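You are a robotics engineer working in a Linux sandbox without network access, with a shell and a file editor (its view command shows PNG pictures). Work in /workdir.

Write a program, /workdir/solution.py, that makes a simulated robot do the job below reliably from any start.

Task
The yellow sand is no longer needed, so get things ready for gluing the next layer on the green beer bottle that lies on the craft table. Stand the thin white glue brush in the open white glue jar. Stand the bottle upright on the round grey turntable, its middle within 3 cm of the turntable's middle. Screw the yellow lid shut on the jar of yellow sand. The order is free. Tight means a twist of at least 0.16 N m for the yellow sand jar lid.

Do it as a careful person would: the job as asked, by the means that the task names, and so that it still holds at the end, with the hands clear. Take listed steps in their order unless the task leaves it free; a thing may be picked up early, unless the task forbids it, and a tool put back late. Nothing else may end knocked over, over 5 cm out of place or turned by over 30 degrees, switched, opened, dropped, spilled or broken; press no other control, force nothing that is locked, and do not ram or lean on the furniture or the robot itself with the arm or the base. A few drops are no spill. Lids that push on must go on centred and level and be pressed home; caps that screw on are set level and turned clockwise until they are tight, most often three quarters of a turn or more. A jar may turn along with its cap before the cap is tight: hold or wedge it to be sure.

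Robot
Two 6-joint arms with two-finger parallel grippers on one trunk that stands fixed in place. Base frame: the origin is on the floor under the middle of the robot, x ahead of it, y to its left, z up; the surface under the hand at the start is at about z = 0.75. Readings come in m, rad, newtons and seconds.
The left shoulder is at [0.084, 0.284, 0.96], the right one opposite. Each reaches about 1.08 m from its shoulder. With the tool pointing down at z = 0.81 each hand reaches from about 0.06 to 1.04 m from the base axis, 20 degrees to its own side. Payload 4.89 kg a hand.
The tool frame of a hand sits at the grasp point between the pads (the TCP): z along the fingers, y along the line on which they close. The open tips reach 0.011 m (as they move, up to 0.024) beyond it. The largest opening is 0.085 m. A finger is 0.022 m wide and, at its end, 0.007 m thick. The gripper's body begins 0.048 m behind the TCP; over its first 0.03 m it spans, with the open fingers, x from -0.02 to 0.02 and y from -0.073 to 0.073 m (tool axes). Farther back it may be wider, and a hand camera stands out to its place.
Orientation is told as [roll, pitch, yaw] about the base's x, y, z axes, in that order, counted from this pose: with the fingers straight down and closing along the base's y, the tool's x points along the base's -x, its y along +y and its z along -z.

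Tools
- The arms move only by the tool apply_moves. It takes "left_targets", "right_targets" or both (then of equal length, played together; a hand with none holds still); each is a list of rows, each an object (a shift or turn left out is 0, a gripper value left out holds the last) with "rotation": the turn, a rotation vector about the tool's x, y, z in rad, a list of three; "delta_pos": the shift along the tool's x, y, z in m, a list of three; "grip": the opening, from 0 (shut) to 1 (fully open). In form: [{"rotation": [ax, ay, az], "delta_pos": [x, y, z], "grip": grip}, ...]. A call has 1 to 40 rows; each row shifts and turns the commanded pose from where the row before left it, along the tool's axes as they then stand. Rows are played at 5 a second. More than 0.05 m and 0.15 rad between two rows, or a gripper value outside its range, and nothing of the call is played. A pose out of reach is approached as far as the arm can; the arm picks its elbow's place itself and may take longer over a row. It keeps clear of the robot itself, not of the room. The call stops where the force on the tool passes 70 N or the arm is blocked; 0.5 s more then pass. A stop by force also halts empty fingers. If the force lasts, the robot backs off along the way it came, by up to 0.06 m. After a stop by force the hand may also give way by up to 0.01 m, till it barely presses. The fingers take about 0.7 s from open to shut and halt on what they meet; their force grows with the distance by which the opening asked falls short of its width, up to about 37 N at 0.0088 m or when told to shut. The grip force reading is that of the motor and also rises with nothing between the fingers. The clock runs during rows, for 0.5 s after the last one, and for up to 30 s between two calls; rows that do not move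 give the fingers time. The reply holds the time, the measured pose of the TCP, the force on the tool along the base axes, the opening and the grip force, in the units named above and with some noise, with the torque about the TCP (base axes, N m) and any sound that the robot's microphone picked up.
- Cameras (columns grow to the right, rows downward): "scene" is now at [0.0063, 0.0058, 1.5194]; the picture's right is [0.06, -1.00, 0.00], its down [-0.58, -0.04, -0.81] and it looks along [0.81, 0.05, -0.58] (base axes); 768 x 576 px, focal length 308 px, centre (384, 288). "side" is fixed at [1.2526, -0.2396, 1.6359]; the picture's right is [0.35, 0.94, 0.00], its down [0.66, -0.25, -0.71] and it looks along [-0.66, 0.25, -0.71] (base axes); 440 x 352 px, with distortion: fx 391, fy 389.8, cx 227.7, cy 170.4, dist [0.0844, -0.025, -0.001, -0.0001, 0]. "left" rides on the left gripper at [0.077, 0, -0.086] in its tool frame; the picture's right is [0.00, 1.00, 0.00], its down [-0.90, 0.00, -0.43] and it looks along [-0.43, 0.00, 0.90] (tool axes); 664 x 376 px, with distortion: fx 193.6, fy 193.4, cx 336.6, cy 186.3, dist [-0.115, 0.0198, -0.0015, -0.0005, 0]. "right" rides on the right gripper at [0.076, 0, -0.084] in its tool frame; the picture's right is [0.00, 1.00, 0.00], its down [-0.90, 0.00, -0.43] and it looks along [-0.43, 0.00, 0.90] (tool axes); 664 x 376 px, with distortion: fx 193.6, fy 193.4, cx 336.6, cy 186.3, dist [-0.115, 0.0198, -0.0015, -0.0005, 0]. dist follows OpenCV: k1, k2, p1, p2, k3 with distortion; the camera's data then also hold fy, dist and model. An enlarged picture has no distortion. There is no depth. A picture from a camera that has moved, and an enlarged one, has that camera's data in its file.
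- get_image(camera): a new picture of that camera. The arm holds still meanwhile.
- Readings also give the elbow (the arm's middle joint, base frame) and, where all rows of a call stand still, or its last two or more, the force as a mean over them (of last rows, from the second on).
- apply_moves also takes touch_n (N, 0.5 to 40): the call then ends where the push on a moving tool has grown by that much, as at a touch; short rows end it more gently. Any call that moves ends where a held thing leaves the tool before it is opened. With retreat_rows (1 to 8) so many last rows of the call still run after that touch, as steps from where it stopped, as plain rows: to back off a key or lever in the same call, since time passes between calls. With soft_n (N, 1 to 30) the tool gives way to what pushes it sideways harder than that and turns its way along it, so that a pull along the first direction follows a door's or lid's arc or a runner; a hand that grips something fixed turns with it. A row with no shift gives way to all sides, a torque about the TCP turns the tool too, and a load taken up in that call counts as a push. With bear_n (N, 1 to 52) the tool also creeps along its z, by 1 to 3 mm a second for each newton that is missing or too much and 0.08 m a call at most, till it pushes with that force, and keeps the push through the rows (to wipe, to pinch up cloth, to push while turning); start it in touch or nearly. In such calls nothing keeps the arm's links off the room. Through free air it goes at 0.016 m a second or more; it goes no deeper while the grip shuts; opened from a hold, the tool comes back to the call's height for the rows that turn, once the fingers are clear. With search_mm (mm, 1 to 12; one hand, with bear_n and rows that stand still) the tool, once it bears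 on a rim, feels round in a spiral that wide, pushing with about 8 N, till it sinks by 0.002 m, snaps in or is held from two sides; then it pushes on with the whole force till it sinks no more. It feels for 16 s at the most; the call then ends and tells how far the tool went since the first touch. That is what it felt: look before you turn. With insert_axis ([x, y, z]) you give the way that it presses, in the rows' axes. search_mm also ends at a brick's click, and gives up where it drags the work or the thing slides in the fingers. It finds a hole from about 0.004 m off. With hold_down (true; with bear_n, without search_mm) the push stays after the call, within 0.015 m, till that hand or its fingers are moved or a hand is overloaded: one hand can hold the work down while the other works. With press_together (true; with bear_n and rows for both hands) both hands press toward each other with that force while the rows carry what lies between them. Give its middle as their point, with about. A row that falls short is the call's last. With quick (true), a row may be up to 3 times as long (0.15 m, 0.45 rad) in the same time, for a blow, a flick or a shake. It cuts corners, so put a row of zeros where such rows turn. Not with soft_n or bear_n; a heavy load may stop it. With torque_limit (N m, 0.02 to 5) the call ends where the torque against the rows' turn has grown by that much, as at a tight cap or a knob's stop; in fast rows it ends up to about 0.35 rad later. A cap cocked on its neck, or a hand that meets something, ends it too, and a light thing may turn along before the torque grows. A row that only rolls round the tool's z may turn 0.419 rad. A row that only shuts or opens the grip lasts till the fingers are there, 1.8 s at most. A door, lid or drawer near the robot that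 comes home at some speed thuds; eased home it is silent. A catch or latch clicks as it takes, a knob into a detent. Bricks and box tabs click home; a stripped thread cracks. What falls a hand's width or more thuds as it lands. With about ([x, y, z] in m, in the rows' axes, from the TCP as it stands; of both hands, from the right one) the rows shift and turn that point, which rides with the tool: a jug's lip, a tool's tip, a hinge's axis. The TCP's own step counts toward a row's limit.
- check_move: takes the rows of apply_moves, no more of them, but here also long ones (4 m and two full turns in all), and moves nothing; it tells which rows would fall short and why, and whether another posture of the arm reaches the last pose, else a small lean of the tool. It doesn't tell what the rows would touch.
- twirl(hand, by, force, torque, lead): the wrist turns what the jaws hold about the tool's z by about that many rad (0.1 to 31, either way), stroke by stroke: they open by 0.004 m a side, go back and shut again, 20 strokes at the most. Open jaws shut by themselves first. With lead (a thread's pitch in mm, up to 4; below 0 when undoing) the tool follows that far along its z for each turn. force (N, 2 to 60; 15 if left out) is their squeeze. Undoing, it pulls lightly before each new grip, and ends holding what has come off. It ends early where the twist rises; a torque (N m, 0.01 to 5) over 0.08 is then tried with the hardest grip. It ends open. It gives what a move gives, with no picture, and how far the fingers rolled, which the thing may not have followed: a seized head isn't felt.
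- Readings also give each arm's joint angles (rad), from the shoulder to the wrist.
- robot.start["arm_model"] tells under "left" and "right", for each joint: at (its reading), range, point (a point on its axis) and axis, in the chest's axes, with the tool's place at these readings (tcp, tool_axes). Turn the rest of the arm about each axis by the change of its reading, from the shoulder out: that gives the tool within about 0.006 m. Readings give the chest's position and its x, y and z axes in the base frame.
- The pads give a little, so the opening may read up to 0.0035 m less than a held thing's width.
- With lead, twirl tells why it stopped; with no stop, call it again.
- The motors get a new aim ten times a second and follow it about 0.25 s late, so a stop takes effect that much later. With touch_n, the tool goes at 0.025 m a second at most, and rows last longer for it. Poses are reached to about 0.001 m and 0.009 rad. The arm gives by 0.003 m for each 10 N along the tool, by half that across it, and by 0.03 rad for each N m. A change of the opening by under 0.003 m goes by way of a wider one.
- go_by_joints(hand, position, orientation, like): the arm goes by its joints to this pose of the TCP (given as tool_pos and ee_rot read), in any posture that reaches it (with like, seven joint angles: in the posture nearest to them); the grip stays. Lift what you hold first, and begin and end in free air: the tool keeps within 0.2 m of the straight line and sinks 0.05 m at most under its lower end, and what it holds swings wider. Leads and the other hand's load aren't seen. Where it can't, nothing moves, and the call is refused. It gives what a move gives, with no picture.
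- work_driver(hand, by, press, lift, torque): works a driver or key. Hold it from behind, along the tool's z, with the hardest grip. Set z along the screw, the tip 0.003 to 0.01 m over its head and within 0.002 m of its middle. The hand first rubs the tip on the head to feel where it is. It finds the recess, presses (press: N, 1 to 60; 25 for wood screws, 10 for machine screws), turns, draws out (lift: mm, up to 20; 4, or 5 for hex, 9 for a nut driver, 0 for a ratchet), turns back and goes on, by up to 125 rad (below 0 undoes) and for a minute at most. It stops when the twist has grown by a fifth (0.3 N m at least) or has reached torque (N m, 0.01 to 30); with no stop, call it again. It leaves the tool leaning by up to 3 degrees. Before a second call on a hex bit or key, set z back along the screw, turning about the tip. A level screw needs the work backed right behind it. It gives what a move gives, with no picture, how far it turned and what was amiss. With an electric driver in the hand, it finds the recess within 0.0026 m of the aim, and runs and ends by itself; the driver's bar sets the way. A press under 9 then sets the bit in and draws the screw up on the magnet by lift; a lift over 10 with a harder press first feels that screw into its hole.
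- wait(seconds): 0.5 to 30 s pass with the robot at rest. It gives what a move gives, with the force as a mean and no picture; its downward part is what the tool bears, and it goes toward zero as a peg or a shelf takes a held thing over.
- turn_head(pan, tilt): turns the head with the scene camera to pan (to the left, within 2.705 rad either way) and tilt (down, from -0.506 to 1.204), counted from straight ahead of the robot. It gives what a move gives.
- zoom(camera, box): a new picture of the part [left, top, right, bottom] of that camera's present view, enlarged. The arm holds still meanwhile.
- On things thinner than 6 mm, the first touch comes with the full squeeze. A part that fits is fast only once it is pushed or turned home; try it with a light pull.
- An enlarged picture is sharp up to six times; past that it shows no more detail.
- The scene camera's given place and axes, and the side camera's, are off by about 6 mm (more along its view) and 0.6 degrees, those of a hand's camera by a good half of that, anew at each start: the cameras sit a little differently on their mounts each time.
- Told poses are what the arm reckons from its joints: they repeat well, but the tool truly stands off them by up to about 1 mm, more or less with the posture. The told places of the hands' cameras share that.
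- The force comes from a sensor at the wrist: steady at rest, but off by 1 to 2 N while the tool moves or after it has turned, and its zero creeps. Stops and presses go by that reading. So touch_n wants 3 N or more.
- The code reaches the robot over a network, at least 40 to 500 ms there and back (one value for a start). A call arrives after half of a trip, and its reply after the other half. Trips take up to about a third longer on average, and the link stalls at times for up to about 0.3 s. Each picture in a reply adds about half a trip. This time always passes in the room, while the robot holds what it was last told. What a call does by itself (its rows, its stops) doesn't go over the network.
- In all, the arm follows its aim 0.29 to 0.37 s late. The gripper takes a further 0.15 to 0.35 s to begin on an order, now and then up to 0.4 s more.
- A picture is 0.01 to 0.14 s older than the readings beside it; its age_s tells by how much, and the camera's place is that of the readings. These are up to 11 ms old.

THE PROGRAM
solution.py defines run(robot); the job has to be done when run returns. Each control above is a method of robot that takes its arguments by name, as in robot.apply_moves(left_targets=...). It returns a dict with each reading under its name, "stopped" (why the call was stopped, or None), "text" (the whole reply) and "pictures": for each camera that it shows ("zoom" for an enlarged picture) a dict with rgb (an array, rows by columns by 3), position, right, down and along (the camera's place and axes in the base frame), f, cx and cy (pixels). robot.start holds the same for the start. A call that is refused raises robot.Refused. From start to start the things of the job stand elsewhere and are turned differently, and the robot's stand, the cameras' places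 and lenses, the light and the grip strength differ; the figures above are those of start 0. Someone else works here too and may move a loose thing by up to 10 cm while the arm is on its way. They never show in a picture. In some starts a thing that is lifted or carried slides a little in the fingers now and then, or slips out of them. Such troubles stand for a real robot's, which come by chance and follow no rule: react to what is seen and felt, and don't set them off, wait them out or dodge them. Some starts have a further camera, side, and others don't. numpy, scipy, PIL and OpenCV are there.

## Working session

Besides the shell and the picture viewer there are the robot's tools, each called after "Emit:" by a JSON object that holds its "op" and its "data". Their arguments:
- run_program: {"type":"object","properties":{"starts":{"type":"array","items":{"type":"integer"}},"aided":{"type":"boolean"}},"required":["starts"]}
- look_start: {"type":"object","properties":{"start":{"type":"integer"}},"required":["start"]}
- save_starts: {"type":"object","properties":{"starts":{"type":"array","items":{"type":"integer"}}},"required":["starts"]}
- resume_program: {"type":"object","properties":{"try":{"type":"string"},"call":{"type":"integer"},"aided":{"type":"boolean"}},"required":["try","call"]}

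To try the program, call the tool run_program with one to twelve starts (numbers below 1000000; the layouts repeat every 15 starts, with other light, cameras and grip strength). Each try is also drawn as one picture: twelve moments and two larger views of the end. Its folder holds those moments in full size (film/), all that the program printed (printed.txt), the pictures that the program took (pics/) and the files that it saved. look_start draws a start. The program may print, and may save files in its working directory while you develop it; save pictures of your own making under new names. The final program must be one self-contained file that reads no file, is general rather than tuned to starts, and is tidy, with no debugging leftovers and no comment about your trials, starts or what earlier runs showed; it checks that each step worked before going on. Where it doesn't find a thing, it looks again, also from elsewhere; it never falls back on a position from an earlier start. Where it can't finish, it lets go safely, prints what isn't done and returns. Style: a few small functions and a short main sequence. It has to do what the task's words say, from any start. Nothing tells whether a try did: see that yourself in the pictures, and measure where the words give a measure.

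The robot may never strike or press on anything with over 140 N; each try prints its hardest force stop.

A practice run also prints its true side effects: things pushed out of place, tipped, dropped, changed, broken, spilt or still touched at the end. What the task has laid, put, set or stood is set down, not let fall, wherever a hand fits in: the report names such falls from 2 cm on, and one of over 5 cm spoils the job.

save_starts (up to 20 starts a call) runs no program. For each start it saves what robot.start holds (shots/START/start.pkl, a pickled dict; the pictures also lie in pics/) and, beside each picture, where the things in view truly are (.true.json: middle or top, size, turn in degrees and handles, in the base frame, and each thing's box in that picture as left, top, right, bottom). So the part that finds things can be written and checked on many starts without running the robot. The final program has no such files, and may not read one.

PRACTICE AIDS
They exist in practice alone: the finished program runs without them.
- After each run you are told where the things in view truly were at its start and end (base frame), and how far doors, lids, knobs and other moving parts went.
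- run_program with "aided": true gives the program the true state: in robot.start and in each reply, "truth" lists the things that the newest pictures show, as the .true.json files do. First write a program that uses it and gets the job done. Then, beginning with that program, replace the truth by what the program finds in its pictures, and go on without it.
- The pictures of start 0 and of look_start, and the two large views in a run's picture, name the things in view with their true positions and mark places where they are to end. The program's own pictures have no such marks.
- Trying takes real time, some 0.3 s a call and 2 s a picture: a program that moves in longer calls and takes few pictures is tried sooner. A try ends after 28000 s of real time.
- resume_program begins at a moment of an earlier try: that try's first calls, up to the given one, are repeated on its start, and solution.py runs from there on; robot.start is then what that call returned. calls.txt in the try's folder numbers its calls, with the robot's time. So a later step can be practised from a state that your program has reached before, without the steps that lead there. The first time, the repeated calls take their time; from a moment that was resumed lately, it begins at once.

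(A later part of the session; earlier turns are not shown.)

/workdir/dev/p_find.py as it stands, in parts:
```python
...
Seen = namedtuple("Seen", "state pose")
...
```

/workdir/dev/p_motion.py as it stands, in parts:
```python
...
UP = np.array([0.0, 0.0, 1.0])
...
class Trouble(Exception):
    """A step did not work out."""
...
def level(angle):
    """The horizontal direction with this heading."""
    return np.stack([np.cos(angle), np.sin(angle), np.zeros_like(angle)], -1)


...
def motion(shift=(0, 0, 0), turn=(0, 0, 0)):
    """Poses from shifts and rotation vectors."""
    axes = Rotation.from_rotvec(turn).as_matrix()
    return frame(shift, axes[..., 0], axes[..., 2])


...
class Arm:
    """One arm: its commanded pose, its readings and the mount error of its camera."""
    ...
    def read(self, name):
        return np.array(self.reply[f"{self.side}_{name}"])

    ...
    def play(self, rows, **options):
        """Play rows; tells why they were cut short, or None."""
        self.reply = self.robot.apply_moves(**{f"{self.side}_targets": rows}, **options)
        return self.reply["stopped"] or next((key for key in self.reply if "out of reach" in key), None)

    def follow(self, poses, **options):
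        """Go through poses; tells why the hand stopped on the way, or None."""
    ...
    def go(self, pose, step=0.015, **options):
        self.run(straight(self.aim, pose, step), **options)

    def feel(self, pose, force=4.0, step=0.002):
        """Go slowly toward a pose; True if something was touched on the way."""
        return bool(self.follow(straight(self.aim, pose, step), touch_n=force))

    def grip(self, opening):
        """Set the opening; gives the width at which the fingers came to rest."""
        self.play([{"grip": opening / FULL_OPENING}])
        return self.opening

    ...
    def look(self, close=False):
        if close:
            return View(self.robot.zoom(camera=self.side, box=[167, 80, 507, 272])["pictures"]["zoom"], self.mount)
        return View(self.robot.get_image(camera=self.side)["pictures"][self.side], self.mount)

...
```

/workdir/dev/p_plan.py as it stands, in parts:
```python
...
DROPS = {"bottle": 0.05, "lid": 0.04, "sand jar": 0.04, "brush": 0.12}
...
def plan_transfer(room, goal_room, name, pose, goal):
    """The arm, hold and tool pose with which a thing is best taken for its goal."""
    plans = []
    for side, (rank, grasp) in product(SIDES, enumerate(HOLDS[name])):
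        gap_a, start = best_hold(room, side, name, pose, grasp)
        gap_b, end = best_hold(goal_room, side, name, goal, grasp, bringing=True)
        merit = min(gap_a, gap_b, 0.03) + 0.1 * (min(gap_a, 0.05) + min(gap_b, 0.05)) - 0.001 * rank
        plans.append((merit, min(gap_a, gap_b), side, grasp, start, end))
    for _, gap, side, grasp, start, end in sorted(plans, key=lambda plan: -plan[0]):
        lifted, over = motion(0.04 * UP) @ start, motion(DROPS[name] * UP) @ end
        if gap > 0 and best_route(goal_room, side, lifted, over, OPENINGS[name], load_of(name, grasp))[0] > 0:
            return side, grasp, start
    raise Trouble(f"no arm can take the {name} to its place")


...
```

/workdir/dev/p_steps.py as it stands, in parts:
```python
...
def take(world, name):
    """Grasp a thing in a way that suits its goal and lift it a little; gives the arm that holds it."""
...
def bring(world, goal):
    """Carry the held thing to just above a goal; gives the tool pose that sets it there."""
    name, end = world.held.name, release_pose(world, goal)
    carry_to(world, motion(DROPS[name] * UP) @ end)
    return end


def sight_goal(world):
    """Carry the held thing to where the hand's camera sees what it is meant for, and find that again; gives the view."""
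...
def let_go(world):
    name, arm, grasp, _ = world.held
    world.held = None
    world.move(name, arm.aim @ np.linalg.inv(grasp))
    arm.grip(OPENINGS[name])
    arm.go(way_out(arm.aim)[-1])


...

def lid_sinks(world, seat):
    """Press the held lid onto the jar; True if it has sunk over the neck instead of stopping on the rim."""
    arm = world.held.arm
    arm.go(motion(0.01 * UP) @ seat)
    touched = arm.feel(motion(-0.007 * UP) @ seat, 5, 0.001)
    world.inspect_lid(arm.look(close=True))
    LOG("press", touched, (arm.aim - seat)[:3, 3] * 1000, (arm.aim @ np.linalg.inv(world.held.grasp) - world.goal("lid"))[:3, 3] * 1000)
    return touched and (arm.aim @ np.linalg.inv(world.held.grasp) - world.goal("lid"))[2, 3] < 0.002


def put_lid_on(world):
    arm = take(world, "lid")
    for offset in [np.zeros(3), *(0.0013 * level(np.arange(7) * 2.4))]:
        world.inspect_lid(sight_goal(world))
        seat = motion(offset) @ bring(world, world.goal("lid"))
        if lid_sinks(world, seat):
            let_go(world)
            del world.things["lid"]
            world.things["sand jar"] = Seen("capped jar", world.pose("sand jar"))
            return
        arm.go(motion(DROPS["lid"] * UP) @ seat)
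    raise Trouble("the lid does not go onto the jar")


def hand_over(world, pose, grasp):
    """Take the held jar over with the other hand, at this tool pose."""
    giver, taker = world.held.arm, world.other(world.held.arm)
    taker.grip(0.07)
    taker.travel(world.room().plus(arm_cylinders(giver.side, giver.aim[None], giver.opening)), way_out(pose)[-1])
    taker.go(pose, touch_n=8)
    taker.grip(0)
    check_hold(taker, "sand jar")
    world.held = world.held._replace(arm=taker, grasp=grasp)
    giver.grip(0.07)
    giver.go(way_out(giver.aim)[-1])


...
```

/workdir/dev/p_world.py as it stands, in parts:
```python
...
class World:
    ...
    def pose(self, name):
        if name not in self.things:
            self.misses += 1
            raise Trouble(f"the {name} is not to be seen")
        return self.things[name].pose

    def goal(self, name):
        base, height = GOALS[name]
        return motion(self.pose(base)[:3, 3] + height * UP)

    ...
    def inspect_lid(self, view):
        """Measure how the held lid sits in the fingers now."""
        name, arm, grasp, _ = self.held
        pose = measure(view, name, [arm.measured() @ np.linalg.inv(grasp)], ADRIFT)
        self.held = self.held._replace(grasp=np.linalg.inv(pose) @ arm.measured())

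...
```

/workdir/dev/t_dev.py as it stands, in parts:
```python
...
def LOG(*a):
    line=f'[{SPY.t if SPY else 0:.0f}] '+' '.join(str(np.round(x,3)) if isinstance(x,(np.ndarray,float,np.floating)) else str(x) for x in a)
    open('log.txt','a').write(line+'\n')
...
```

View /workdir/out/m12.png

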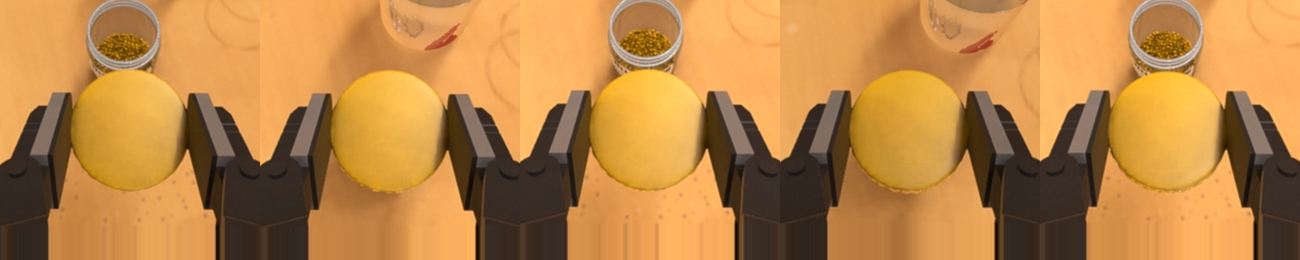

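```bash
cd /workdir; awk '$2>103 && $2<118' runs/023_start63/calls.txt | tr '\n' ';'; cat > dev/t_x1.py <<'E'
def run(robot):
    a=Arm(robot,'left'); np.set_printoptions(precision=1,suppress=True)
    def T():
        robot_t={t['name']:t for t in a.reply['truth']}; L,J=robot_t['yellow sand jar lid'],robot_t['yellow sand jar']
        return np.array(L['centre']),np.array(J['centre'])+0.04*UP,L['tilt'],J['tilt']
    def S(): L,J,t,j=T(); return f'{(L-J)*1000} t{t} j{j}'
    ang=ANG
    for d in DS:
        L,J,t,_=T(); seat=motion(J-L+d*1e-3*level(ang))@a.aim
        a.go(motion(0.008*UP)@seat); s0=S()
        hit=a.feel(motion(-0.004*UP)@seat,3.5,0.0005); h=(a.aim-seat)[2,3]*1000; s1=S(); F=a.read('force')
        a.grip(0.056); a.play([{}]*4); s2=S()
        L,J,t,_=T()
        print(d,'above',s0,'| touch',hit,round(h,1),s1,F,'| open',s2)
        if L[2]-J[2]<0.0005 and t<2: break
        a.grip(0); s3=S(); a.go(motion(0.015*UP)@a.aim); print('    regrip',s3,'lifted',S())
E
cat > dev/bx.sh <<'E'
#!/bin/bash
cd /workdir/dev; (cat p_motion.py p_view.py p_find.py p_plan.py p_world.py p_steps.py t_known.py; echo "$2"; cat $1) > ../solution.py
E
chmod +x dev/bx.sh; dev/bx.sh t_x1.py "ANG=0.8; DS=(4.5,3.5,3,2.5,2,1.5,1)"
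```

```text
64 105.1 s apply_moves;65 105.3 s zoom;66 109.1 s apply_moves;67 110.3 s apply_moves;68 114.3 s apply_moves;69 114.4 s zoom;70 116.0 s apply_moves;
```

Emit:
{"op": "resume_program", "data": {"try": "023_start63", "call": 66, "aided": true}}

```text
start 63: the program ran to its end; ended at 139 s after 16 calls; force stops 0; side effects: none; picture: runs/024_start63/film.png
truly, at the start (base frame, m): glue brush middle [0.693, 0.431, 0.754], turned -110.0 degrees; glue jar middle [0.578, 0.403, 0.797], turned 90.0 degrees; beer bottle middle [0.614, 0.24, 0.787], turned -148.0 degrees; banding wheel top [0.635, -0.305, 0.812], turned 90.0 degrees; yellow sand jar middle [0.652, 0.041, 0.789], turned -127.0 degrees; small spray bottle trigger middle [0.59, -0.18, 0.93], turned to -0.0 degrees (shut 0.0, open 20.0); pink paint tube cap middle [0.565, 0.472, 0.845], turned 37.0 degrees; paint bottle cap middle [0.55, 0.487, 0.85], turned 60.0 degrees; paint bottle cap middle [0.539, 0.506, 0.862], turned 110.0 degrees; purple paint tube cap middle [0.515, 0.486, 0.845], turned -67.0 degrees; white paint tube cap middle [0.575, 0.508, 0.846], turned 108.0 degrees; pink paint tube middle [0.562, 0.476, 0.8], turned 37.0 degrees; purple paint tube middle [0.521, 0.489, 0.801], turned -67.0 degrees; paint bottle middle [0.55, 0.487, 0.804], turned 60.0 degrees; paint bottle middle [0.539, 0.506, 0.81], turned 110.0 degrees; white paint tube middle [0.57, 0.507, 0.801], turned 108.0 degrees
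truly, at the end (base frame, m): glue brush middle [0.693, 0.431, 0.754], turned -110.0 degrees; glue jar middle [0.578, 0.403, 0.797], turned 90.0 degrees; beer bottle middle [0.614, 0.24, 0.787], turned -148.0 degrees; banding wheel top [0.635, -0.305, 0.812], turned 90.0 degrees; yellow sand jar middle [0.653, 0.042, 0.789], turned -127.0 degrees; yellow sand jar lid middle [0.653, 0.042, 0.829], turned -115.0 degrees; blue sand jar lid middle [0.55, 0.005, 0.826], turned 78.0 degrees; blue sand jar middle [0.55, 0.005, 0.789], turned 78.0 degrees; funnel middle [0.677, -0.076, 0.791], turned -70.0 degrees; red sand jar lid middle [0.558, -0.09, 0.826], turned 87.0 degrees; rinsing glass middle [0.8, -0.005, 0.8], turned 90.0 degrees; red sand jar middle [0.558, -0.09, 0.789], turned 87.0 degrees; mixing cup middle [0.815, -0.095, 0.78], turned 90.0 degrees; small spray bottle trigger middle [0.59, -0.18, 0.93], turned to -0.0 degrees (shut 0.0, open 20.0); small spray bottle middle [0.56, -0.185, 0.862], turned -170.0 degrees; glue jar lid middle [0.578, 0.319, 0.757], turned 89.0 degrees
truly, parts that move: small spray bottle trigger turns from 0 (shut) to 20 (open) degrees: -0 at the start, -0 to -0 on the way, -0 at the end; tubes drawer slides from 0 (shut) to 95 (open) mm: 0 at the start, 0 to 0 on the way, 0 at the end; spares drawer slides from 0 (shut) to 95 (open) mm: 0 at the start, 0 to 0 on the way, 0 at the end; corks drawer slides from 0 (shut) to 95 (open) mm: 0 at the start, 0 to 0 on the way, 0 at the end; sticks drawer slides from 0 (shut) to 95 (open) mm: 0 at the start, 0 to 0 on the way, 0 at the end; dial turns from 0 (shut) to 355 (open) degrees: 0 at the start, 0 to 0 on the way, 0 at the end; banding wheel plate turns from 0 (shut) to 360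 (open) degrees: -0 at the start, -0 to -0 on the way, -0 at the end
4.5 above [3. 3. 9.] t0 j0 | touch True 4.2 [3. 3. 4.] t0 j0 [ 0.7 -0.1  1. ] | open [3. 4. 1.] t17 j0
    regrip [4. 4. 2.] t16 j0 lifted [ 3.  4. 17.] t16 j0
3.5 above [3. 3. 7.] t16 j0 | touch True 3.6 [3. 3. 3.] t14 j0 [-0.3 -0.4  0.7] | open [3. 1. 2.] t10 j0
    regrip [3. 2. 2.] t9 j0 lifted [ 3.  2. 17.] t9 j0
3 above [2. 2. 8.] t9 j0 | touch True 2.0 [2. 1. 2.] t9 j0 [-0.3 -0.4  0.5] | open [ 0.  0. -0.] t0 j0
```

```bash
cd /workdir; python - <<'E'
p='dev/p_steps.py'; s=open(p).read()
old=s[s.index("def lid_sinks"):s.index("def hand_over")]
new='''def lid_sinks(world, seat):
    """Press the held lid gently onto the jar; True if it has sunk over the neck instead of stopping on the rim."""
    arm = world.held.arm
    arm.go(motion(0.009 * UP) @ seat)
    touched = arm.feel(motion(-0.006 * UP) @ seat, 3.5, 0.0005)
    world.inspect_lid(arm.look(close=True))
    heights = (arm.aim - seat)[2, 3], (arm.aim @ np.linalg.inv(world.held.grasp) - world.goal("lid"))[2, 3]
    LOG("press", touched, np.array(heights) * 1000)
    return touched and min(heights) < 0.0022


def put_lid_on(world):
    """Set the lid on the jar's neck, trying on a fine spiral round where the neck is seen."""
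    arm, home = take(world, "lid"), world.held.home
    for count in range(14):
        world.inspect_lid(sight_goal(world))
        seat = motion(0.0009 * np.sqrt(count) * level(2.4 * count)) @ bring(world, world.goal("lid"))
        if lid_sinks(world, seat):
            let_go(world)
            del world.things["lid"]
            world.things["sand jar"] = Seen("capped jar", world.pose("sand jar"))
            return
        # If the jar is not seen again, it hangs from the lid and belongs back here.
        world.held = world.held._replace(home=world.goal("lid"))
        arm.go(motion(DROPS["lid"] * UP) @ seat)
    world.held = world.held._replace(home=home)
    raise Trouble("the lid does not go onto the jar")


'''
s=s.replace(old,new); open(p,'w').write(s)
p='dev/p_plan.py'; s=open(p).read()
s=s.replace("- 0.001 * rank","- 0.0025 * rank"); open(p,'w').write(s)
E
cat > dev/t_x2.py <<'E'
def run(robot):
    a=Arm(robot,'right'); np.set_printoptions(precision=3,suppress=True)
    def S(tag):
        T={t['name']:t for t in a.reply['truth']}; B=T.get('beer bottle',{}); C=T.get('glue jar lid',{})
        print(tag,a.reply['t'],a.read('tool_pos'),a.opening,a.read('grasp_force'),a.read('force'),B.get('centre'),B.get('yaw'),B.get('tilt'),C.get('centre'),C.get('yaw'),a.reply['stopped'])
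    S('before'); print(a.aim[:3,2],a.aim[:3,1]); a.grip(0); S('grip')
    for k in range(9):
        stop=a.follow([motion(0.006*UP)@a.aim]); S(k)
        if stop or a.opening<0.07: break
    a.play([{}]*3); S('end')
E
dev/bx.sh t_x2.py ""
```

```text
(no output)
```

Emit:
{"op": "resume_program", "data": {"try": "023_start68", "call": 184, "aided": true}}

```text
start 68: the program ran to its end; ended at 376 s after 8 calls; force stops 0; side effects: glue jar/cap was pushed out of place; bottle is still touched; picture: runs/025_start68/film.png
truly, at the start (base frame, m): glue brush middle [0.693, 0.382, 0.754], turned -110.0 degrees; glue jar middle [0.578, 0.354, 0.797], turned 90.0 degrees; beer bottle middle [0.614, 0.19, 0.787], turned -148.0 degrees; banding wheel top [0.635, -0.355, 0.812], turned 90.0 degrees; yellow sand jar middle [0.937, -0.073, 0.789], turned -139.0 degrees; small spray bottle trigger middle [0.59, -0.229, 0.93], turned to -0.0 degrees (shut 0.0, open 20.0); red sand jar lid middle [0.558, -0.14, 0.826], turned 87.0 degrees; blue sand jar lid middle [0.55, -0.045, 0.826], turned 78.0 degrees; small spray bottle middle [0.56, -0.235, 0.862], turned -170.0 degrees; red sand jar middle [0.558, -0.14, 0.789], turned 87.0 degrees; blue sand jar middle [0.55, -0.045, 0.789], turned 78.0 degrees; funnel middle [0.677, -0.126, 0.791], turned -70.0 degrees; pink paint tube cap middle [0.565, 0.423, 0.845], turned 37.0 degrees; paint bottle cap middle [0.55, 0.437, 0.85], turned 60.0 degrees; paint bottle cap middle [0.539, 0.457, 0.862], turned 110.0 degrees; purple paint tube cap middle [0.515, 0.436, 0.845], turned -67.0 degrees
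truly, at the end (base frame, m): glue brush middle [0.693, 0.382, 0.754], turned -110.0 degrees; glue jar middle [0.578, 0.354, 0.797], turned 90.0 degrees; beer bottle middle [0.626, 0.214, 0.788], turned -137.0 degrees; banding wheel top [0.635, -0.355, 0.812], turned 90.0 degrees; yellow sand jar middle [0.933, -0.07, 0.789], turned -149.0 degrees; glue jar lid middle [0.567, 0.292, 0.756], turned 133.0 degrees; blue sand jar lid middle [0.55, -0.045, 0.826], turned 78.0 degrees; blue sand jar middle [0.55, -0.045, 0.789], turned 78.0 degrees; pink paint tube cap middle [0.565, 0.423, 0.845], turned 37.0 degrees; pink paint tube middle [0.562, 0.426, 0.8], turned 37.0 degrees; plate middle [0.846, 0.293, 0.761], turned 90.0 degrees; paint bottle cap middle [0.55, 0.437, 0.85], turned 60.0 degrees; paint bottle middle [0.55, 0.437, 0.804], turned 60.0 degrees; purple paint tube cap middle [0.515, 0.436, 0.845], turned -67.0 degrees; purple paint tube middle [0.521, 0.439, 0.801], turned -67.0 degrees; white paint tube cap middle [0.575, 0.459, 0.846], turned 108.0 degrees
truly, parts that move: small spray bottle trigger turns from 0 (shut) to 20 (open) degrees: -0 at the start, -0 to -0 on the way, -0 at the end; spares drawer slides from 0 (shut) to 95 (open) mm: 0 at the start, 0 to 0 on the way, 0 at the end; sticks drawer slides from 0 (shut) to 95 (open) mm: 0 at the start, 0 to 0 on the way, 0 at the end; dial turns from 0 (shut) to 355 (open) degrees: 0 at the start, 0 to 0 on the way, 0 at the end; banding wheel plate turns from 0 (shut) to 360 (open) degrees: -0 at the start, -0 to -0 on the way, -0 at the end
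before 365.7 [0.621 0.178 0.789] 0.0852 0.1 [-0.6  0.2 -0.5] [0.614, 0.19, 0.787] -148.0 90 [0.578, 0.269, 0.757] 89.0 None
[ 0.409  0.077 -0.909] [-0.78  -0.488 -0.392]
grip 367.9 [0.621 0.178 0.789] 0.0749 38.5 [-0.3  0.7 -0.4] [0.614, 0.19, 0.788] -148.0 90 [0.578, 0.269, 0.757] 89.0 None
0 368.8 [0.621 0.178 0.794] 0.0749 38.8 [-0.2 -0.2 -4.3] [0.614, 0.19, 0.792] -148.0 90 [0.578, 0.269, 0.756] 89.0 None
1 369.8 [0.621 0.178 0.801] 0.0749 38.2 [ 0.  -0.2 -5.1] [0.614, 0.19, 0.8] -148.0 90 [0.578, 0.269, 0.756] 89.0 None
2 370.8 [0.621 0.178 0.807] 0.0749 38.5 [ 0.4  0.1 -4.7] [0.614, 0.19, 0.806] -148.0 90 [0.578, 0.269, 0.756] 89.0 None
3 371.7 [0.621 0.178 0.814] 0.0749 38.2 [ 0.2  0.3 -5.2] [0.615, 0.19, 0.812] -148.0 90 [0.578, 0.269, 0.756] 89.0 None
4 372.7 [0.621 0.179 0.82 ] 0.0749 38.7 [ 0.2  0.6 -4.8] [0.615, 0.19, 0.818] -148.0 90 [0.578, 0.269, 0.756] 89.0 None
5 374.6 [0.622 0.178 0.847] 0.0 28.5 [-3.3 -6.8 34.2] [0.626, 0.214, 0.788] -137.0 90 [0.567, 0.292, 0.756] 133.0 None
end 376.0 [0.622 0.178 0.847] 0.0 29.2 [-3.4 -5.8 33.3] [0.626, 0.214, 0.788] -137.0 90 [0.567, 0.292, 0.756] 133.0 None
```

```bash
cd /workdir; sed -i 's/a.grip(0); S/a.grip(0.066); S/; s/a.opening<0.07/a.opening<0.072/' dev/t_x2.py; sed -i 's/for k in range(9):/a.go(motion(0.04*UP)@a.aim,0.01) if 0 else 0\n    for k in range(1):/; s/a.follow(\[motion(0.006\*UP)@a.aim\])/a.follow(straight(a.aim,motion(0.04*UP)@a.aim,0.01))/' dev/t_x2.py; cat dev/t_x2.py | tail -6; dev/bx.sh t_x2.py ""
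```

```text
    S('before'); print(a.aim[:3,2],a.aim[:3,1]); a.grip(0.066); S('grip')
    a.go(motion(0.04*UP)@a.aim,0.01) if 0 else 0
    for k in range(1):
        stop=a.follow(straight(a.aim,motion(0.04*UP)@a.aim,0.01)); S(k)
        if stop or a.opening<0.072: break
    a.play([{}]*3); S('end')
```

Emit:
{"op": "resume_program", "data": {"try": "023_start68", "call": 184, "aided": true}}

```text
start 68: the program ran to its end; ended at 370 s after 3 calls; force stops 0; side effects: bottle is still touched; picture: runs/026_start68/film.png
truly, at the start (base frame, m): glue brush middle [0.693, 0.382, 0.754], turned -110.0 degrees; glue jar middle [0.578, 0.354, 0.797], turned 90.0 degrees; beer bottle middle [0.614, 0.19, 0.787], turned -148.0 degrees; banding wheel top [0.635, -0.355, 0.812], turned 90.0 degrees; yellow sand jar middle [0.937, -0.073, 0.789], turned -139.0 degrees; small spray bottle trigger middle [0.59, -0.229, 0.93], turned to -0.0 degrees (shut 0.0, open 20.0); red sand jar lid middle [0.558, -0.14, 0.826], turned 87.0 degrees; blue sand jar lid middle [0.55, -0.045, 0.826], turned 78.0 degrees; small spray bottle middle [0.56, -0.235, 0.862], turned -170.0 degrees; red sand jar middle [0.558, -0.14, 0.789], turned 87.0 degrees; blue sand jar middle [0.55, -0.045, 0.789], turned 78.0 degrees; funnel middle [0.677, -0.126, 0.791], turned -70.0 degrees; pink paint tube cap middle [0.565, 0.423, 0.845], turned 37.0 degrees; paint bottle cap middle [0.55, 0.437, 0.85], turned 60.0 degrees; paint bottle cap middle [0.539, 0.457, 0.862], turned 110.0 degrees; purple paint tube cap middle [0.515, 0.436, 0.845], turned -67.0 degrees
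truly, at the end (base frame, m): glue brush middle [0.693, 0.382, 0.754], turned -110.0 degrees; glue jar middle [0.578, 0.354, 0.797], turned 90.0 degrees; beer bottle middle [0.614, 0.19, 0.827], turned -148.0 degrees; banding wheel top [0.635, -0.355, 0.812], turned 90.0 degrees; yellow sand jar middle [0.933, -0.07, 0.789], turned -149.0 degrees; glue jar lid middle [0.578, 0.269, 0.756], turned 89.0 degrees; blue sand jar lid middle [0.55, -0.045, 0.826], turned 78.0 degrees; blue sand jar middle [0.55, -0.045, 0.789], turned 78.0 degrees; pink paint tube cap middle [0.565, 0.423, 0.845], turned 37.0 degrees; pink paint tube middle [0.562, 0.426, 0.8], turned 37.0 degrees; plate middle [0.846, 0.293, 0.761], turned 90.0 degrees; paint bottle cap middle [0.55, 0.437, 0.85], turned 60.0 degrees; paint bottle middle [0.55, 0.437, 0.804], turned 60.0 degrees; purple paint tube cap middle [0.515, 0.436, 0.845], turned -67.0 degrees; purple paint tube middle [0.521, 0.439, 0.801], turned -67.0 degrees; flame tin middle [0.545, 0.449, 0.796], turned 90.0 degrees
truly, parts that move: small spray bottle trigger turns from 0 (shut) to 20 (open) degrees: -0 at the start, -0 to -0 on the way, -0 at the end
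before 365.7 [0.621 0.178 0.789] 0.0852 0.1 [-0.6  0.2 -0.5] [0.614, 0.19, 0.787] -148.0 90 [0.578, 0.269, 0.757] 89.0 None
[ 0.409  0.077 -0.909] [-0.78  -0.488 -0.392]
grip 367.2 [0.621 0.178 0.789] 0.0749 31.1 [-1.3  0.2 -0.5] [0.614, 0.19, 0.788] -148.0 90 [0.578, 0.269, 0.757] 89.0 None
0 369.0 [0.621 0.178 0.829] 0.0749 30.8 [-0.4  0.  -4.9] [0.614, 0.19, 0.828] -148.0 90 [0.578, 0.269, 0.756] 89.0 None
end 370.4 [0.621 0.178 0.829] 0.0749 31.2 [-0.2  0.2 -4.9] [0.614, 0.19, 0.827] -148.0 90 [0.578, 0.269, 0.756] 89.0 None
```

```bash
cd /workdir && ls dev && cat dev/build.sh && wc -l dev/p_*.py && cat dev/p_motion.py
```

```text
base.py
both.sh
build.sh
bx.sh
c1.py
c2.py
c3.py
fake.py
grid.py
kin_check.py
l1.py
l2.py
l3.py
l4.py
l5.py
l6.py
l7.py
l8.py
l9.py
lg.sh
m1.py
m10.py
m11.py
m12.py
m2.py
m3.py
m4.py
m5.py
m6.py
m7.py
m8.py
m9.py
maps
mkmaps.py
mont.py
old_p_find.py
old_p_motion.py
old_p_plan.py
old_p_steps.py
p_find.py
p_motion.py
p_plan.py
p_steps.py
p_view.py
p_world.py
s1.py
s10.py
s11.py
s12.py
s13.py
s14.py
s15.py
s16.py
s17.py
s18.py
s19.py
s2.py
s20.py
s3.py
s4.py
s5.py
s6.py
s7.py
s8.py
s9.py
s_common.py
show.py
t1.py
t2.py
t_common.py
t_dev.py
t_known.py
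t_lid.py
t_lid2.py
t_lid3.py
t_lid4.py
t_phys.py
t_reach.py
t_spy.py
t_survey.py
t_world.py
t_x1.py
t_x2.py
truth.py
v1.py
v2.py
v3.py
world.py
#!/bin/bash
cd /workdir/dev
P="p_motion.py p_view.py p_find.py p_plan.py p_world.py p_steps.py"
if [ "$1" = final ]; then cat $P | grep -v '^ *LOG(' > ../solution.py; else cat $P t_known.py t_spy.py ${2:-} t_dev.py > ../solution.py; fi
python -c "import ast;ast.parse(open('/workdir/solution.py').read())"; wc -l ../solution.py
  123 dev/p_find.py
  311 dev/p_motion.py
   90 dev/p_plan.py
  247 dev/p_steps.py
  107 dev/p_view.py
  101 dev/p_world.py
  979 total
"""Craft table: screw the sand jar shut, stand the bottle on the turntable, stand the brush in the glue jar."""
from collections import Counter, namedtuple
from contextlib import suppress
from functools import cached_property, partial
from itertools import product

import cv2
import numpy as np
from scipy import ndimage
from scipy.spatial.transform import Rotation

UP = np.array([0.0, 0.0, 1.0])
TABLE = 0.75
AREA = np.array([[0.3, -0.9], [1.3, 0.9]])
CELL = 0.01
CELLS = [np.arange(low, high, CELL) for low, high in AREA.T]
SIDES = {"left": 1, "right": -1}
UPPER_ARM, FOREARM, WRIST_SIDE, WRIST_OUT, HAND = 0.425, 0.392, 0.134, 0.1, 0.242
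FULL_OPENING = 0.085
NO_BALLS = np.zeros((0, 4))
ALL_ROUND = np.radians(np.arange(0, 360, 6))

# Each thing is round about its own z axis: cylinders (from, to, radius), counted from its foot.
SHAPES = {
    "bottle": [(0, 0.175, 0.038), (0.175, 0.21, 0.028), (0.21, 0.278, 0.019)],
    "turntable": [(0, 0.062, 0.09)],
    "sand jar": [(0, 0.084, 0.024)],
    "lid": [(0, 0.011, 0.024)],
    "glue jar": [(0, 0.093, 0.034)],
    "brush": [(0, 0.183, 0.004)],
}


class Trouble(Exception):
    """A step did not work out."""


# ---------------------------------------------------------------- geometry

def unit(v):
    return v / np.linalg.norm(v, axis=-1, keepdims=True)


def dot(a, b):
    return (a * b).sum(-1)


def level(angle):
    """The horizontal direction with this heading."""
    return np.stack([np.cos(angle), np.sin(angle), np.zeros_like(angle)], -1)


def frame(origin, x, z):
    """Poses from their origins and their x and z axes."""
    origin, x, z = np.broadcast_arrays(origin, x, z)
    poses = np.zeros(origin.shape[:-1] + (4, 4))
    poses[..., :3, :] = np.stack([x, np.cross(z, x), z, origin], -1)
    poses[..., 3, 3] = 1
    return poses


def motion(shift=(0, 0, 0), turn=(0, 0, 0)):
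    """Poses from shifts and rotation vectors."""
    axes = Rotation.from_rotvec(turn).as_matrix()
    return frame(shift, axes[..., 0], axes[..., 2])


def spun(pose, angles):
    """A pose turned about its own z axis."""
    return pose @ frame(0, level(angles), UP)


def carry(poses, points):
    """Points given in the frames of poses, in the outer frame."""
    return points @ np.swapaxes(poses[..., :3, :3], -1, -2) + poses[..., None, :3, 3]


def turn_between(a, b):
    return Rotation.from_matrix(a[:3, :3].T @ b[:3, :3]).as_rotvec()


def straight(a, b, step=0.02, turn_step=0.08):
    """Poses on the straight way from pose a to pose b."""
    turn, shift = turn_between(a, b), b[:3, 3] - a[:3, 3]
    count = int(max(np.linalg.norm(shift) / step, np.linalg.norm(turn) / turn_step)) + 1
    share = np.arange(1, count + 1)[:, None] / count
    return motion(shift * share) @ a @ motion(turn=turn * share)


def tip_reach(opening):
    """How far the fingertips stand beyond the TCP."""
    return 0.024 - 0.013 * (opening / FULL_OPENING) ** 2.6


# ---------------------------------------------------------------- the arm's shape and reach

def arm_plane(side, places, ways):
    """For TCP places and finger directions: the arm's base, its plane's axes and its middle wrist axis."""
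    base = np.array([0.06, 0.42 * SIDES[side], 0.96])
    x, y, _ = np.moveaxis(places - HAND * ways - base, -1, 0)
    out = level(np.arctan2(y, x) + SIDES[side] * np.arcsin(np.minimum(WRIST_SIDE / np.hypot(x, y), 1)))
    across = np.cross(UP, out)
    return base, out, across, unit(np.cross(ways, across))


def rolled(side, places, ways, rolls):
    """Tool poses from TCP places, finger directions and angles of the last joint."""
    return spun(frame(places, -arm_plane(side, places, ways)[3], ways), rolls)


def roll_of(side, poses):
    axis = arm_plane(side, poses[..., :3, 3], poses[..., :3, 2])[3]
    return np.arctan2(dot(axis, poses[..., :3, 1]), -dot(axis, poses[..., :3, 0]))


def arm_balls(side, poses):
    """Centres and radii of balls that cover the arm's links, and how far the poses lie inside its reach."""
    places, ways = poses[..., :3, 3], poses[..., :3, 2]
    base, out, across, axis = arm_plane(side, places, ways)
    inward = -SIDES[side] * across
    wrist = places - HAND * ways - WRIST_OUT * axis
    end = wrist - WRIST_SIDE * inward
    span = np.linalg.norm(end - base, axis=-1)
    bend = np.arccos(np.clip((span**2 + UPPER_ARM**2 - FOREARM**2) / (2 * span * UPPER_ARM), -1, 1))
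    rise = (np.arcsin((end[..., 2] - base[2]) / span) + bend)[..., None]
    elbow = base + UPPER_ARM * (np.cos(rise) * out + np.sin(rise) * UP)
    kink = np.arctan2(axis[..., 2], dot(axis, out)) - np.arctan2((end - elbow)[..., 2], dot(end - elbow, out))
    slack = np.min([3 * (span - 0.175), 8 * (UPPER_ARM + FOREARM - 0.005 - span), dot(end - base, out) - 0.11, wrist[..., 0] - 0.225,
                    0.5 * (3.13 - kink), 0.89 - abs(dot(ways, across)), dot(ways, out) + 0.62, 0.5 * (3 - abs(roll_of(side, poses)))], 0)
    links = [(elbow + 0.15 * inward, elbow - 0.02 * inward, 0.065, 4), (elbow, end, 0.045, 9),
             (end - 0.03 * inward, wrist, 0.045, 5), (wrist - 0.03 * axis, wrist + WRIST_OUT * axis, 0.045, 4)]
    centres = np.concatenate([np.linspace(a, b, count, axis=-2) for a, b, _, count in links], -2)
    return centres, np.concatenate([[radius] * count for _, _, radius, count in links]), slack


def hand_balls(opening):
    """Balls (x, y, z, radius in the tool frame) that cover the hand's body, and balls that cover its fingers."""
    half, tip = opening / 2, tip_reach(opening)
    body = [(0, 0, -0.075, 0.027), (0.083, 0, -0.098, 0.024), (-0.043, 0, -0.11, 0.024)]
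    body += [(0, 0, -z, 0.043) for z in np.arange(0.115, 0.28, 0.04)]
    knuckles = (half + 0.012, tip - 0.05), (0.035 + half / 2, -0.06), (0.05, -0.085)
    body += [(0, sign * y, z, 0.017) for sign in (-1, 1) for y, z in knuckles]
    fingers = [(x, sign * (half + 0.004), tip - z, 0.006) for x, sign, z in product((-0.006, 0.006), (-1, 1), (0.005, 0.02, 0.035))]
    return np.array(body), np.array(fingers)


def free_space(heights):
    """A grid of distances from what stands on the area's cells, up to these heights."""
    return ndimage.distance_transform_edt(TABLE + np.arange(0, 0.5, CELL) >= heights[..., None]) * CELL - CELL / 2


class Room:
    """The free space over the table: a grid of distances from the clutter, and cylinders (foot, axis, length, radius)."""

    def __init__(self, free, cylinders=()):
        self.free, self.cylinders = free, list(cylinders)

    def plus(self, cylinders):
        return Room(self.free, self.cylinders + cylinders)

    def gap(self, points):
        """Distances from points to the nearest thing, the table top aside."""
        cells = (points - [*AREA[0], TABLE]) / CELL
        gap = ndimage.map_coordinates(self.free, np.moveaxis(cells, -1, 0), order=1, mode="nearest")
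        for foot, axis, length, radius in self.cylinders:
            along = (points - foot) @ axis
            aside = np.sqrt(abs(dot(points - foot, points - foot) - along**2))
            gap = np.minimum(gap, np.hypot(np.maximum(aside - radius, 0), along - along.clip(0, length)))
        return gap

    def clearance(self, side, paths, opening, load=NO_BALLS):
        """The least distance of arm, hand and load from things, or from the limits of the reach, along each path."""
        centres, radii, slack = arm_balls(side, paths)
        least = np.minimum((self.gap(centres) - radii).min(-1), slack)
        body, fingers = hand_balls(opening)
        for balls, keep_off_table in ((body, True), (np.vstack([fingers, load]), False)):
            centres = carry(paths, balls[:, :3])
            gaps = self.gap(centres) - balls[:, 3]
            if keep_off_table:
                gaps = np.minimum(gaps, 2 * (centres[..., 2] - balls[:, 3] - TABLE))
            least = np.minimum(least, gaps.min(-1))
        return least.min(-1)


def sweep(side, a, b):
    """Poses from a to b that turn the last joint the way its range allows."""
    roll_a, roll_b = roll_of(side, a), roll_of(side, b)
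    bend = np.arccos(np.clip(a[:3, 2] @ b[:3, 2], -1, 1))
    count = int(max(np.linalg.norm(b[:3, 3] - a[:3, 3]) / 0.02, (abs(roll_b - roll_a) + bend) / 0.07)) + 1
    share = np.arange(1, count + 1) / count
    between = a + (b - a) * share[:, None, None]
    return rolled(side, between[:, :3, 3], unit(between[:, :3, 2]), roll_a + (roll_b - roll_a) * share)


def raised(side, pose, height, pull):
    """The pose lifted to a height and drawn toward the shoulder by a share of that lift."""
    lift = height - pose[2, 3]
    return motion(lift * (UP - pull * arm_plane(side, pose[:3, 3], pose[:3, 2])[1])) @ pose


def best_route(room, side, a, b, opening, load=NO_BALLS):
    """The lowest roomy way from pose a up, over and down to pose b, as (clearance, poses)."""
    routes = []
    for lift, pull in product((0.0, 0.04, 0.08, 0.13, 0.19, 0.26), (0.0, 0.5, 1.2)):
        over_a, over_b = (raised(side, pose, max(a[2, 3], b[2, 3]) + lift, pull) for pose in (a, b))
        legs = straight(a, over_a), sweep(side, over_a, over_b), straight(over_b, b)
        gaps = [room.clearance(side, leg, opening, load) for leg in legs]
        merit = min(*gaps, 0.04) + 0.5 * min(gaps[1], 0.06) - 0.02 * lift - 0.001 * pull
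        routes.append((merit, min(gaps), np.concatenate(legs)))
    return max(routes, key=lambda route: route[0])[1:]


# ---------------------------------------------------------------- moving a hand

class Arm:
    """One arm: its commanded pose, its readings and the mount error of its camera."""

    def __init__(self, robot, side):
        self.robot, self.side = robot, side
        self.reply = robot.start
        self.aim = self.measured()
        self.rest = rolled(side, np.array([0.52, 0.66 * SIDES[side], 1.2]), -UP, 0)
        self.mount = np.eye(4)

    def read(self, name):
        return np.array(self.reply[f"{self.side}_{name}"])

    @property
    def opening(self):
        return float(self.read("width"))

    @property
    def parked(self):
        return abs(self.rest - self.aim).max() < 0.02

    def measured(self):
        turn = Rotation.from_euler("xyz", self.read("ee_rot")).as_matrix()
        return frame(self.read("tool_pos"), -turn[:, 0], -turn[:, 2])

    def play(self, rows, **options):
        """Play rows; tells why they were cut short, or None."""
        self.reply = self.robot.apply_moves(**{f"{self.side}_targets": rows}, **options)
        return self.reply["stopped"] or next((key for key in self.reply if "out of reach" in key), None)

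    def follow(self, poses, **options):
        """Go through poses; tells why the hand stopped on the way, or None."""
        poses = np.concatenate([straight(a, b, 0.048, 0.145) for a, b in zip([self.aim, *poses], poses)])
        for first in range(0, len(poses), 40):
            rows = []
            for pose in poses[first:first + 40]:
                shift = self.aim[:3, :3].T @ (pose[:3, 3] - self.aim[:3, 3])
                rows.append({"rotation": turn_between(self.aim, pose).tolist(), "delta_pos": shift.tolist()})
                self.aim = pose
            stop = self.play(rows, **options)
            if stop:
                self.aim = self.measured()
                return stop
            self.aim = frame(self.read("tool_pos"), self.aim[:3, 0], self.aim[:3, 2])
        return None

    def run(self, poses, **options):
        stop = self.follow(poses, **options)
        if stop:
            raise Trouble(f"the {self.side} hand was stopped ({stop})")

    def go(self, pose, step=0.015, **options):
        self.run(straight(self.aim, pose, step), **options)

    def feel(self, pose, force=4.0, step=0.002):
        """Go slowly toward a pose; True if something was touched on the way."""
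        return bool(self.follow(straight(self.aim, pose, step), touch_n=force))

    def grip(self, opening):
        """Set the opening; gives the width at which the fingers came to rest."""
        self.play([{"grip": opening / FULL_OPENING}])
        return self.opening

    def twirl(self, **options):
        """Turn what the fingers hold; tells why that ended early."""
        self.reply = self.robot.twirl(hand=self.side, **options)
        self.aim = self.measured()
        return self.reply["stopped"] or ""

    def travel(self, room, pose, load=NO_BALLS):
        """Go to a pose by a way that keeps clear of the things on the table."""
        least, poses = best_route(room, self.side, self.aim, pose, self.opening, load)
        if least < min(0, room.clearance(self.side, self.aim[None], self.opening, load)) - 0.005:
            raise Trouble(f"no clear way for the {self.side} hand")
        self.run(poses if len(load) else np.concatenate([poses[1:-1:2], poses[-1:]]))

    def park(self, room):
        if not self.parked:
            self.travel(room, self.rest)

    def look(self, close=False):
        if close:
            return View(self.robot.zoom(camera=self.side, box=[167, 80, 507, 272])["pictures"]["zoom"], self.mount)
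        return View(self.robot.get_image(camera=self.side)["pictures"][self.side], self.mount)

    def look_round(self, lean):
        """Views from a round flight over this arm's half of the table, with the fingers leaning ahead."""
        self.grip(FULL_OPENING)
        self.mount, views = np.eye(4), []
        for angle in (np.arange(12) + 0.5 + 2 * lean) * np.pi / 6:
            place = [0.69 + 0.25 * lean - 0.14 * np.sin(angle), SIDES[self.side] * (0.3 + 0.22 * np.cos(angle)), 1.16]
            self.run(straight(self.aim, motion(place, (0, np.pi - lean, 0)), 0.04, 0.12))
            views.append(self.look())
        self.mount = mount_error(views, self.measured())
        for view in views:
            view.pose = view.pose @ self.mount
        return views
```

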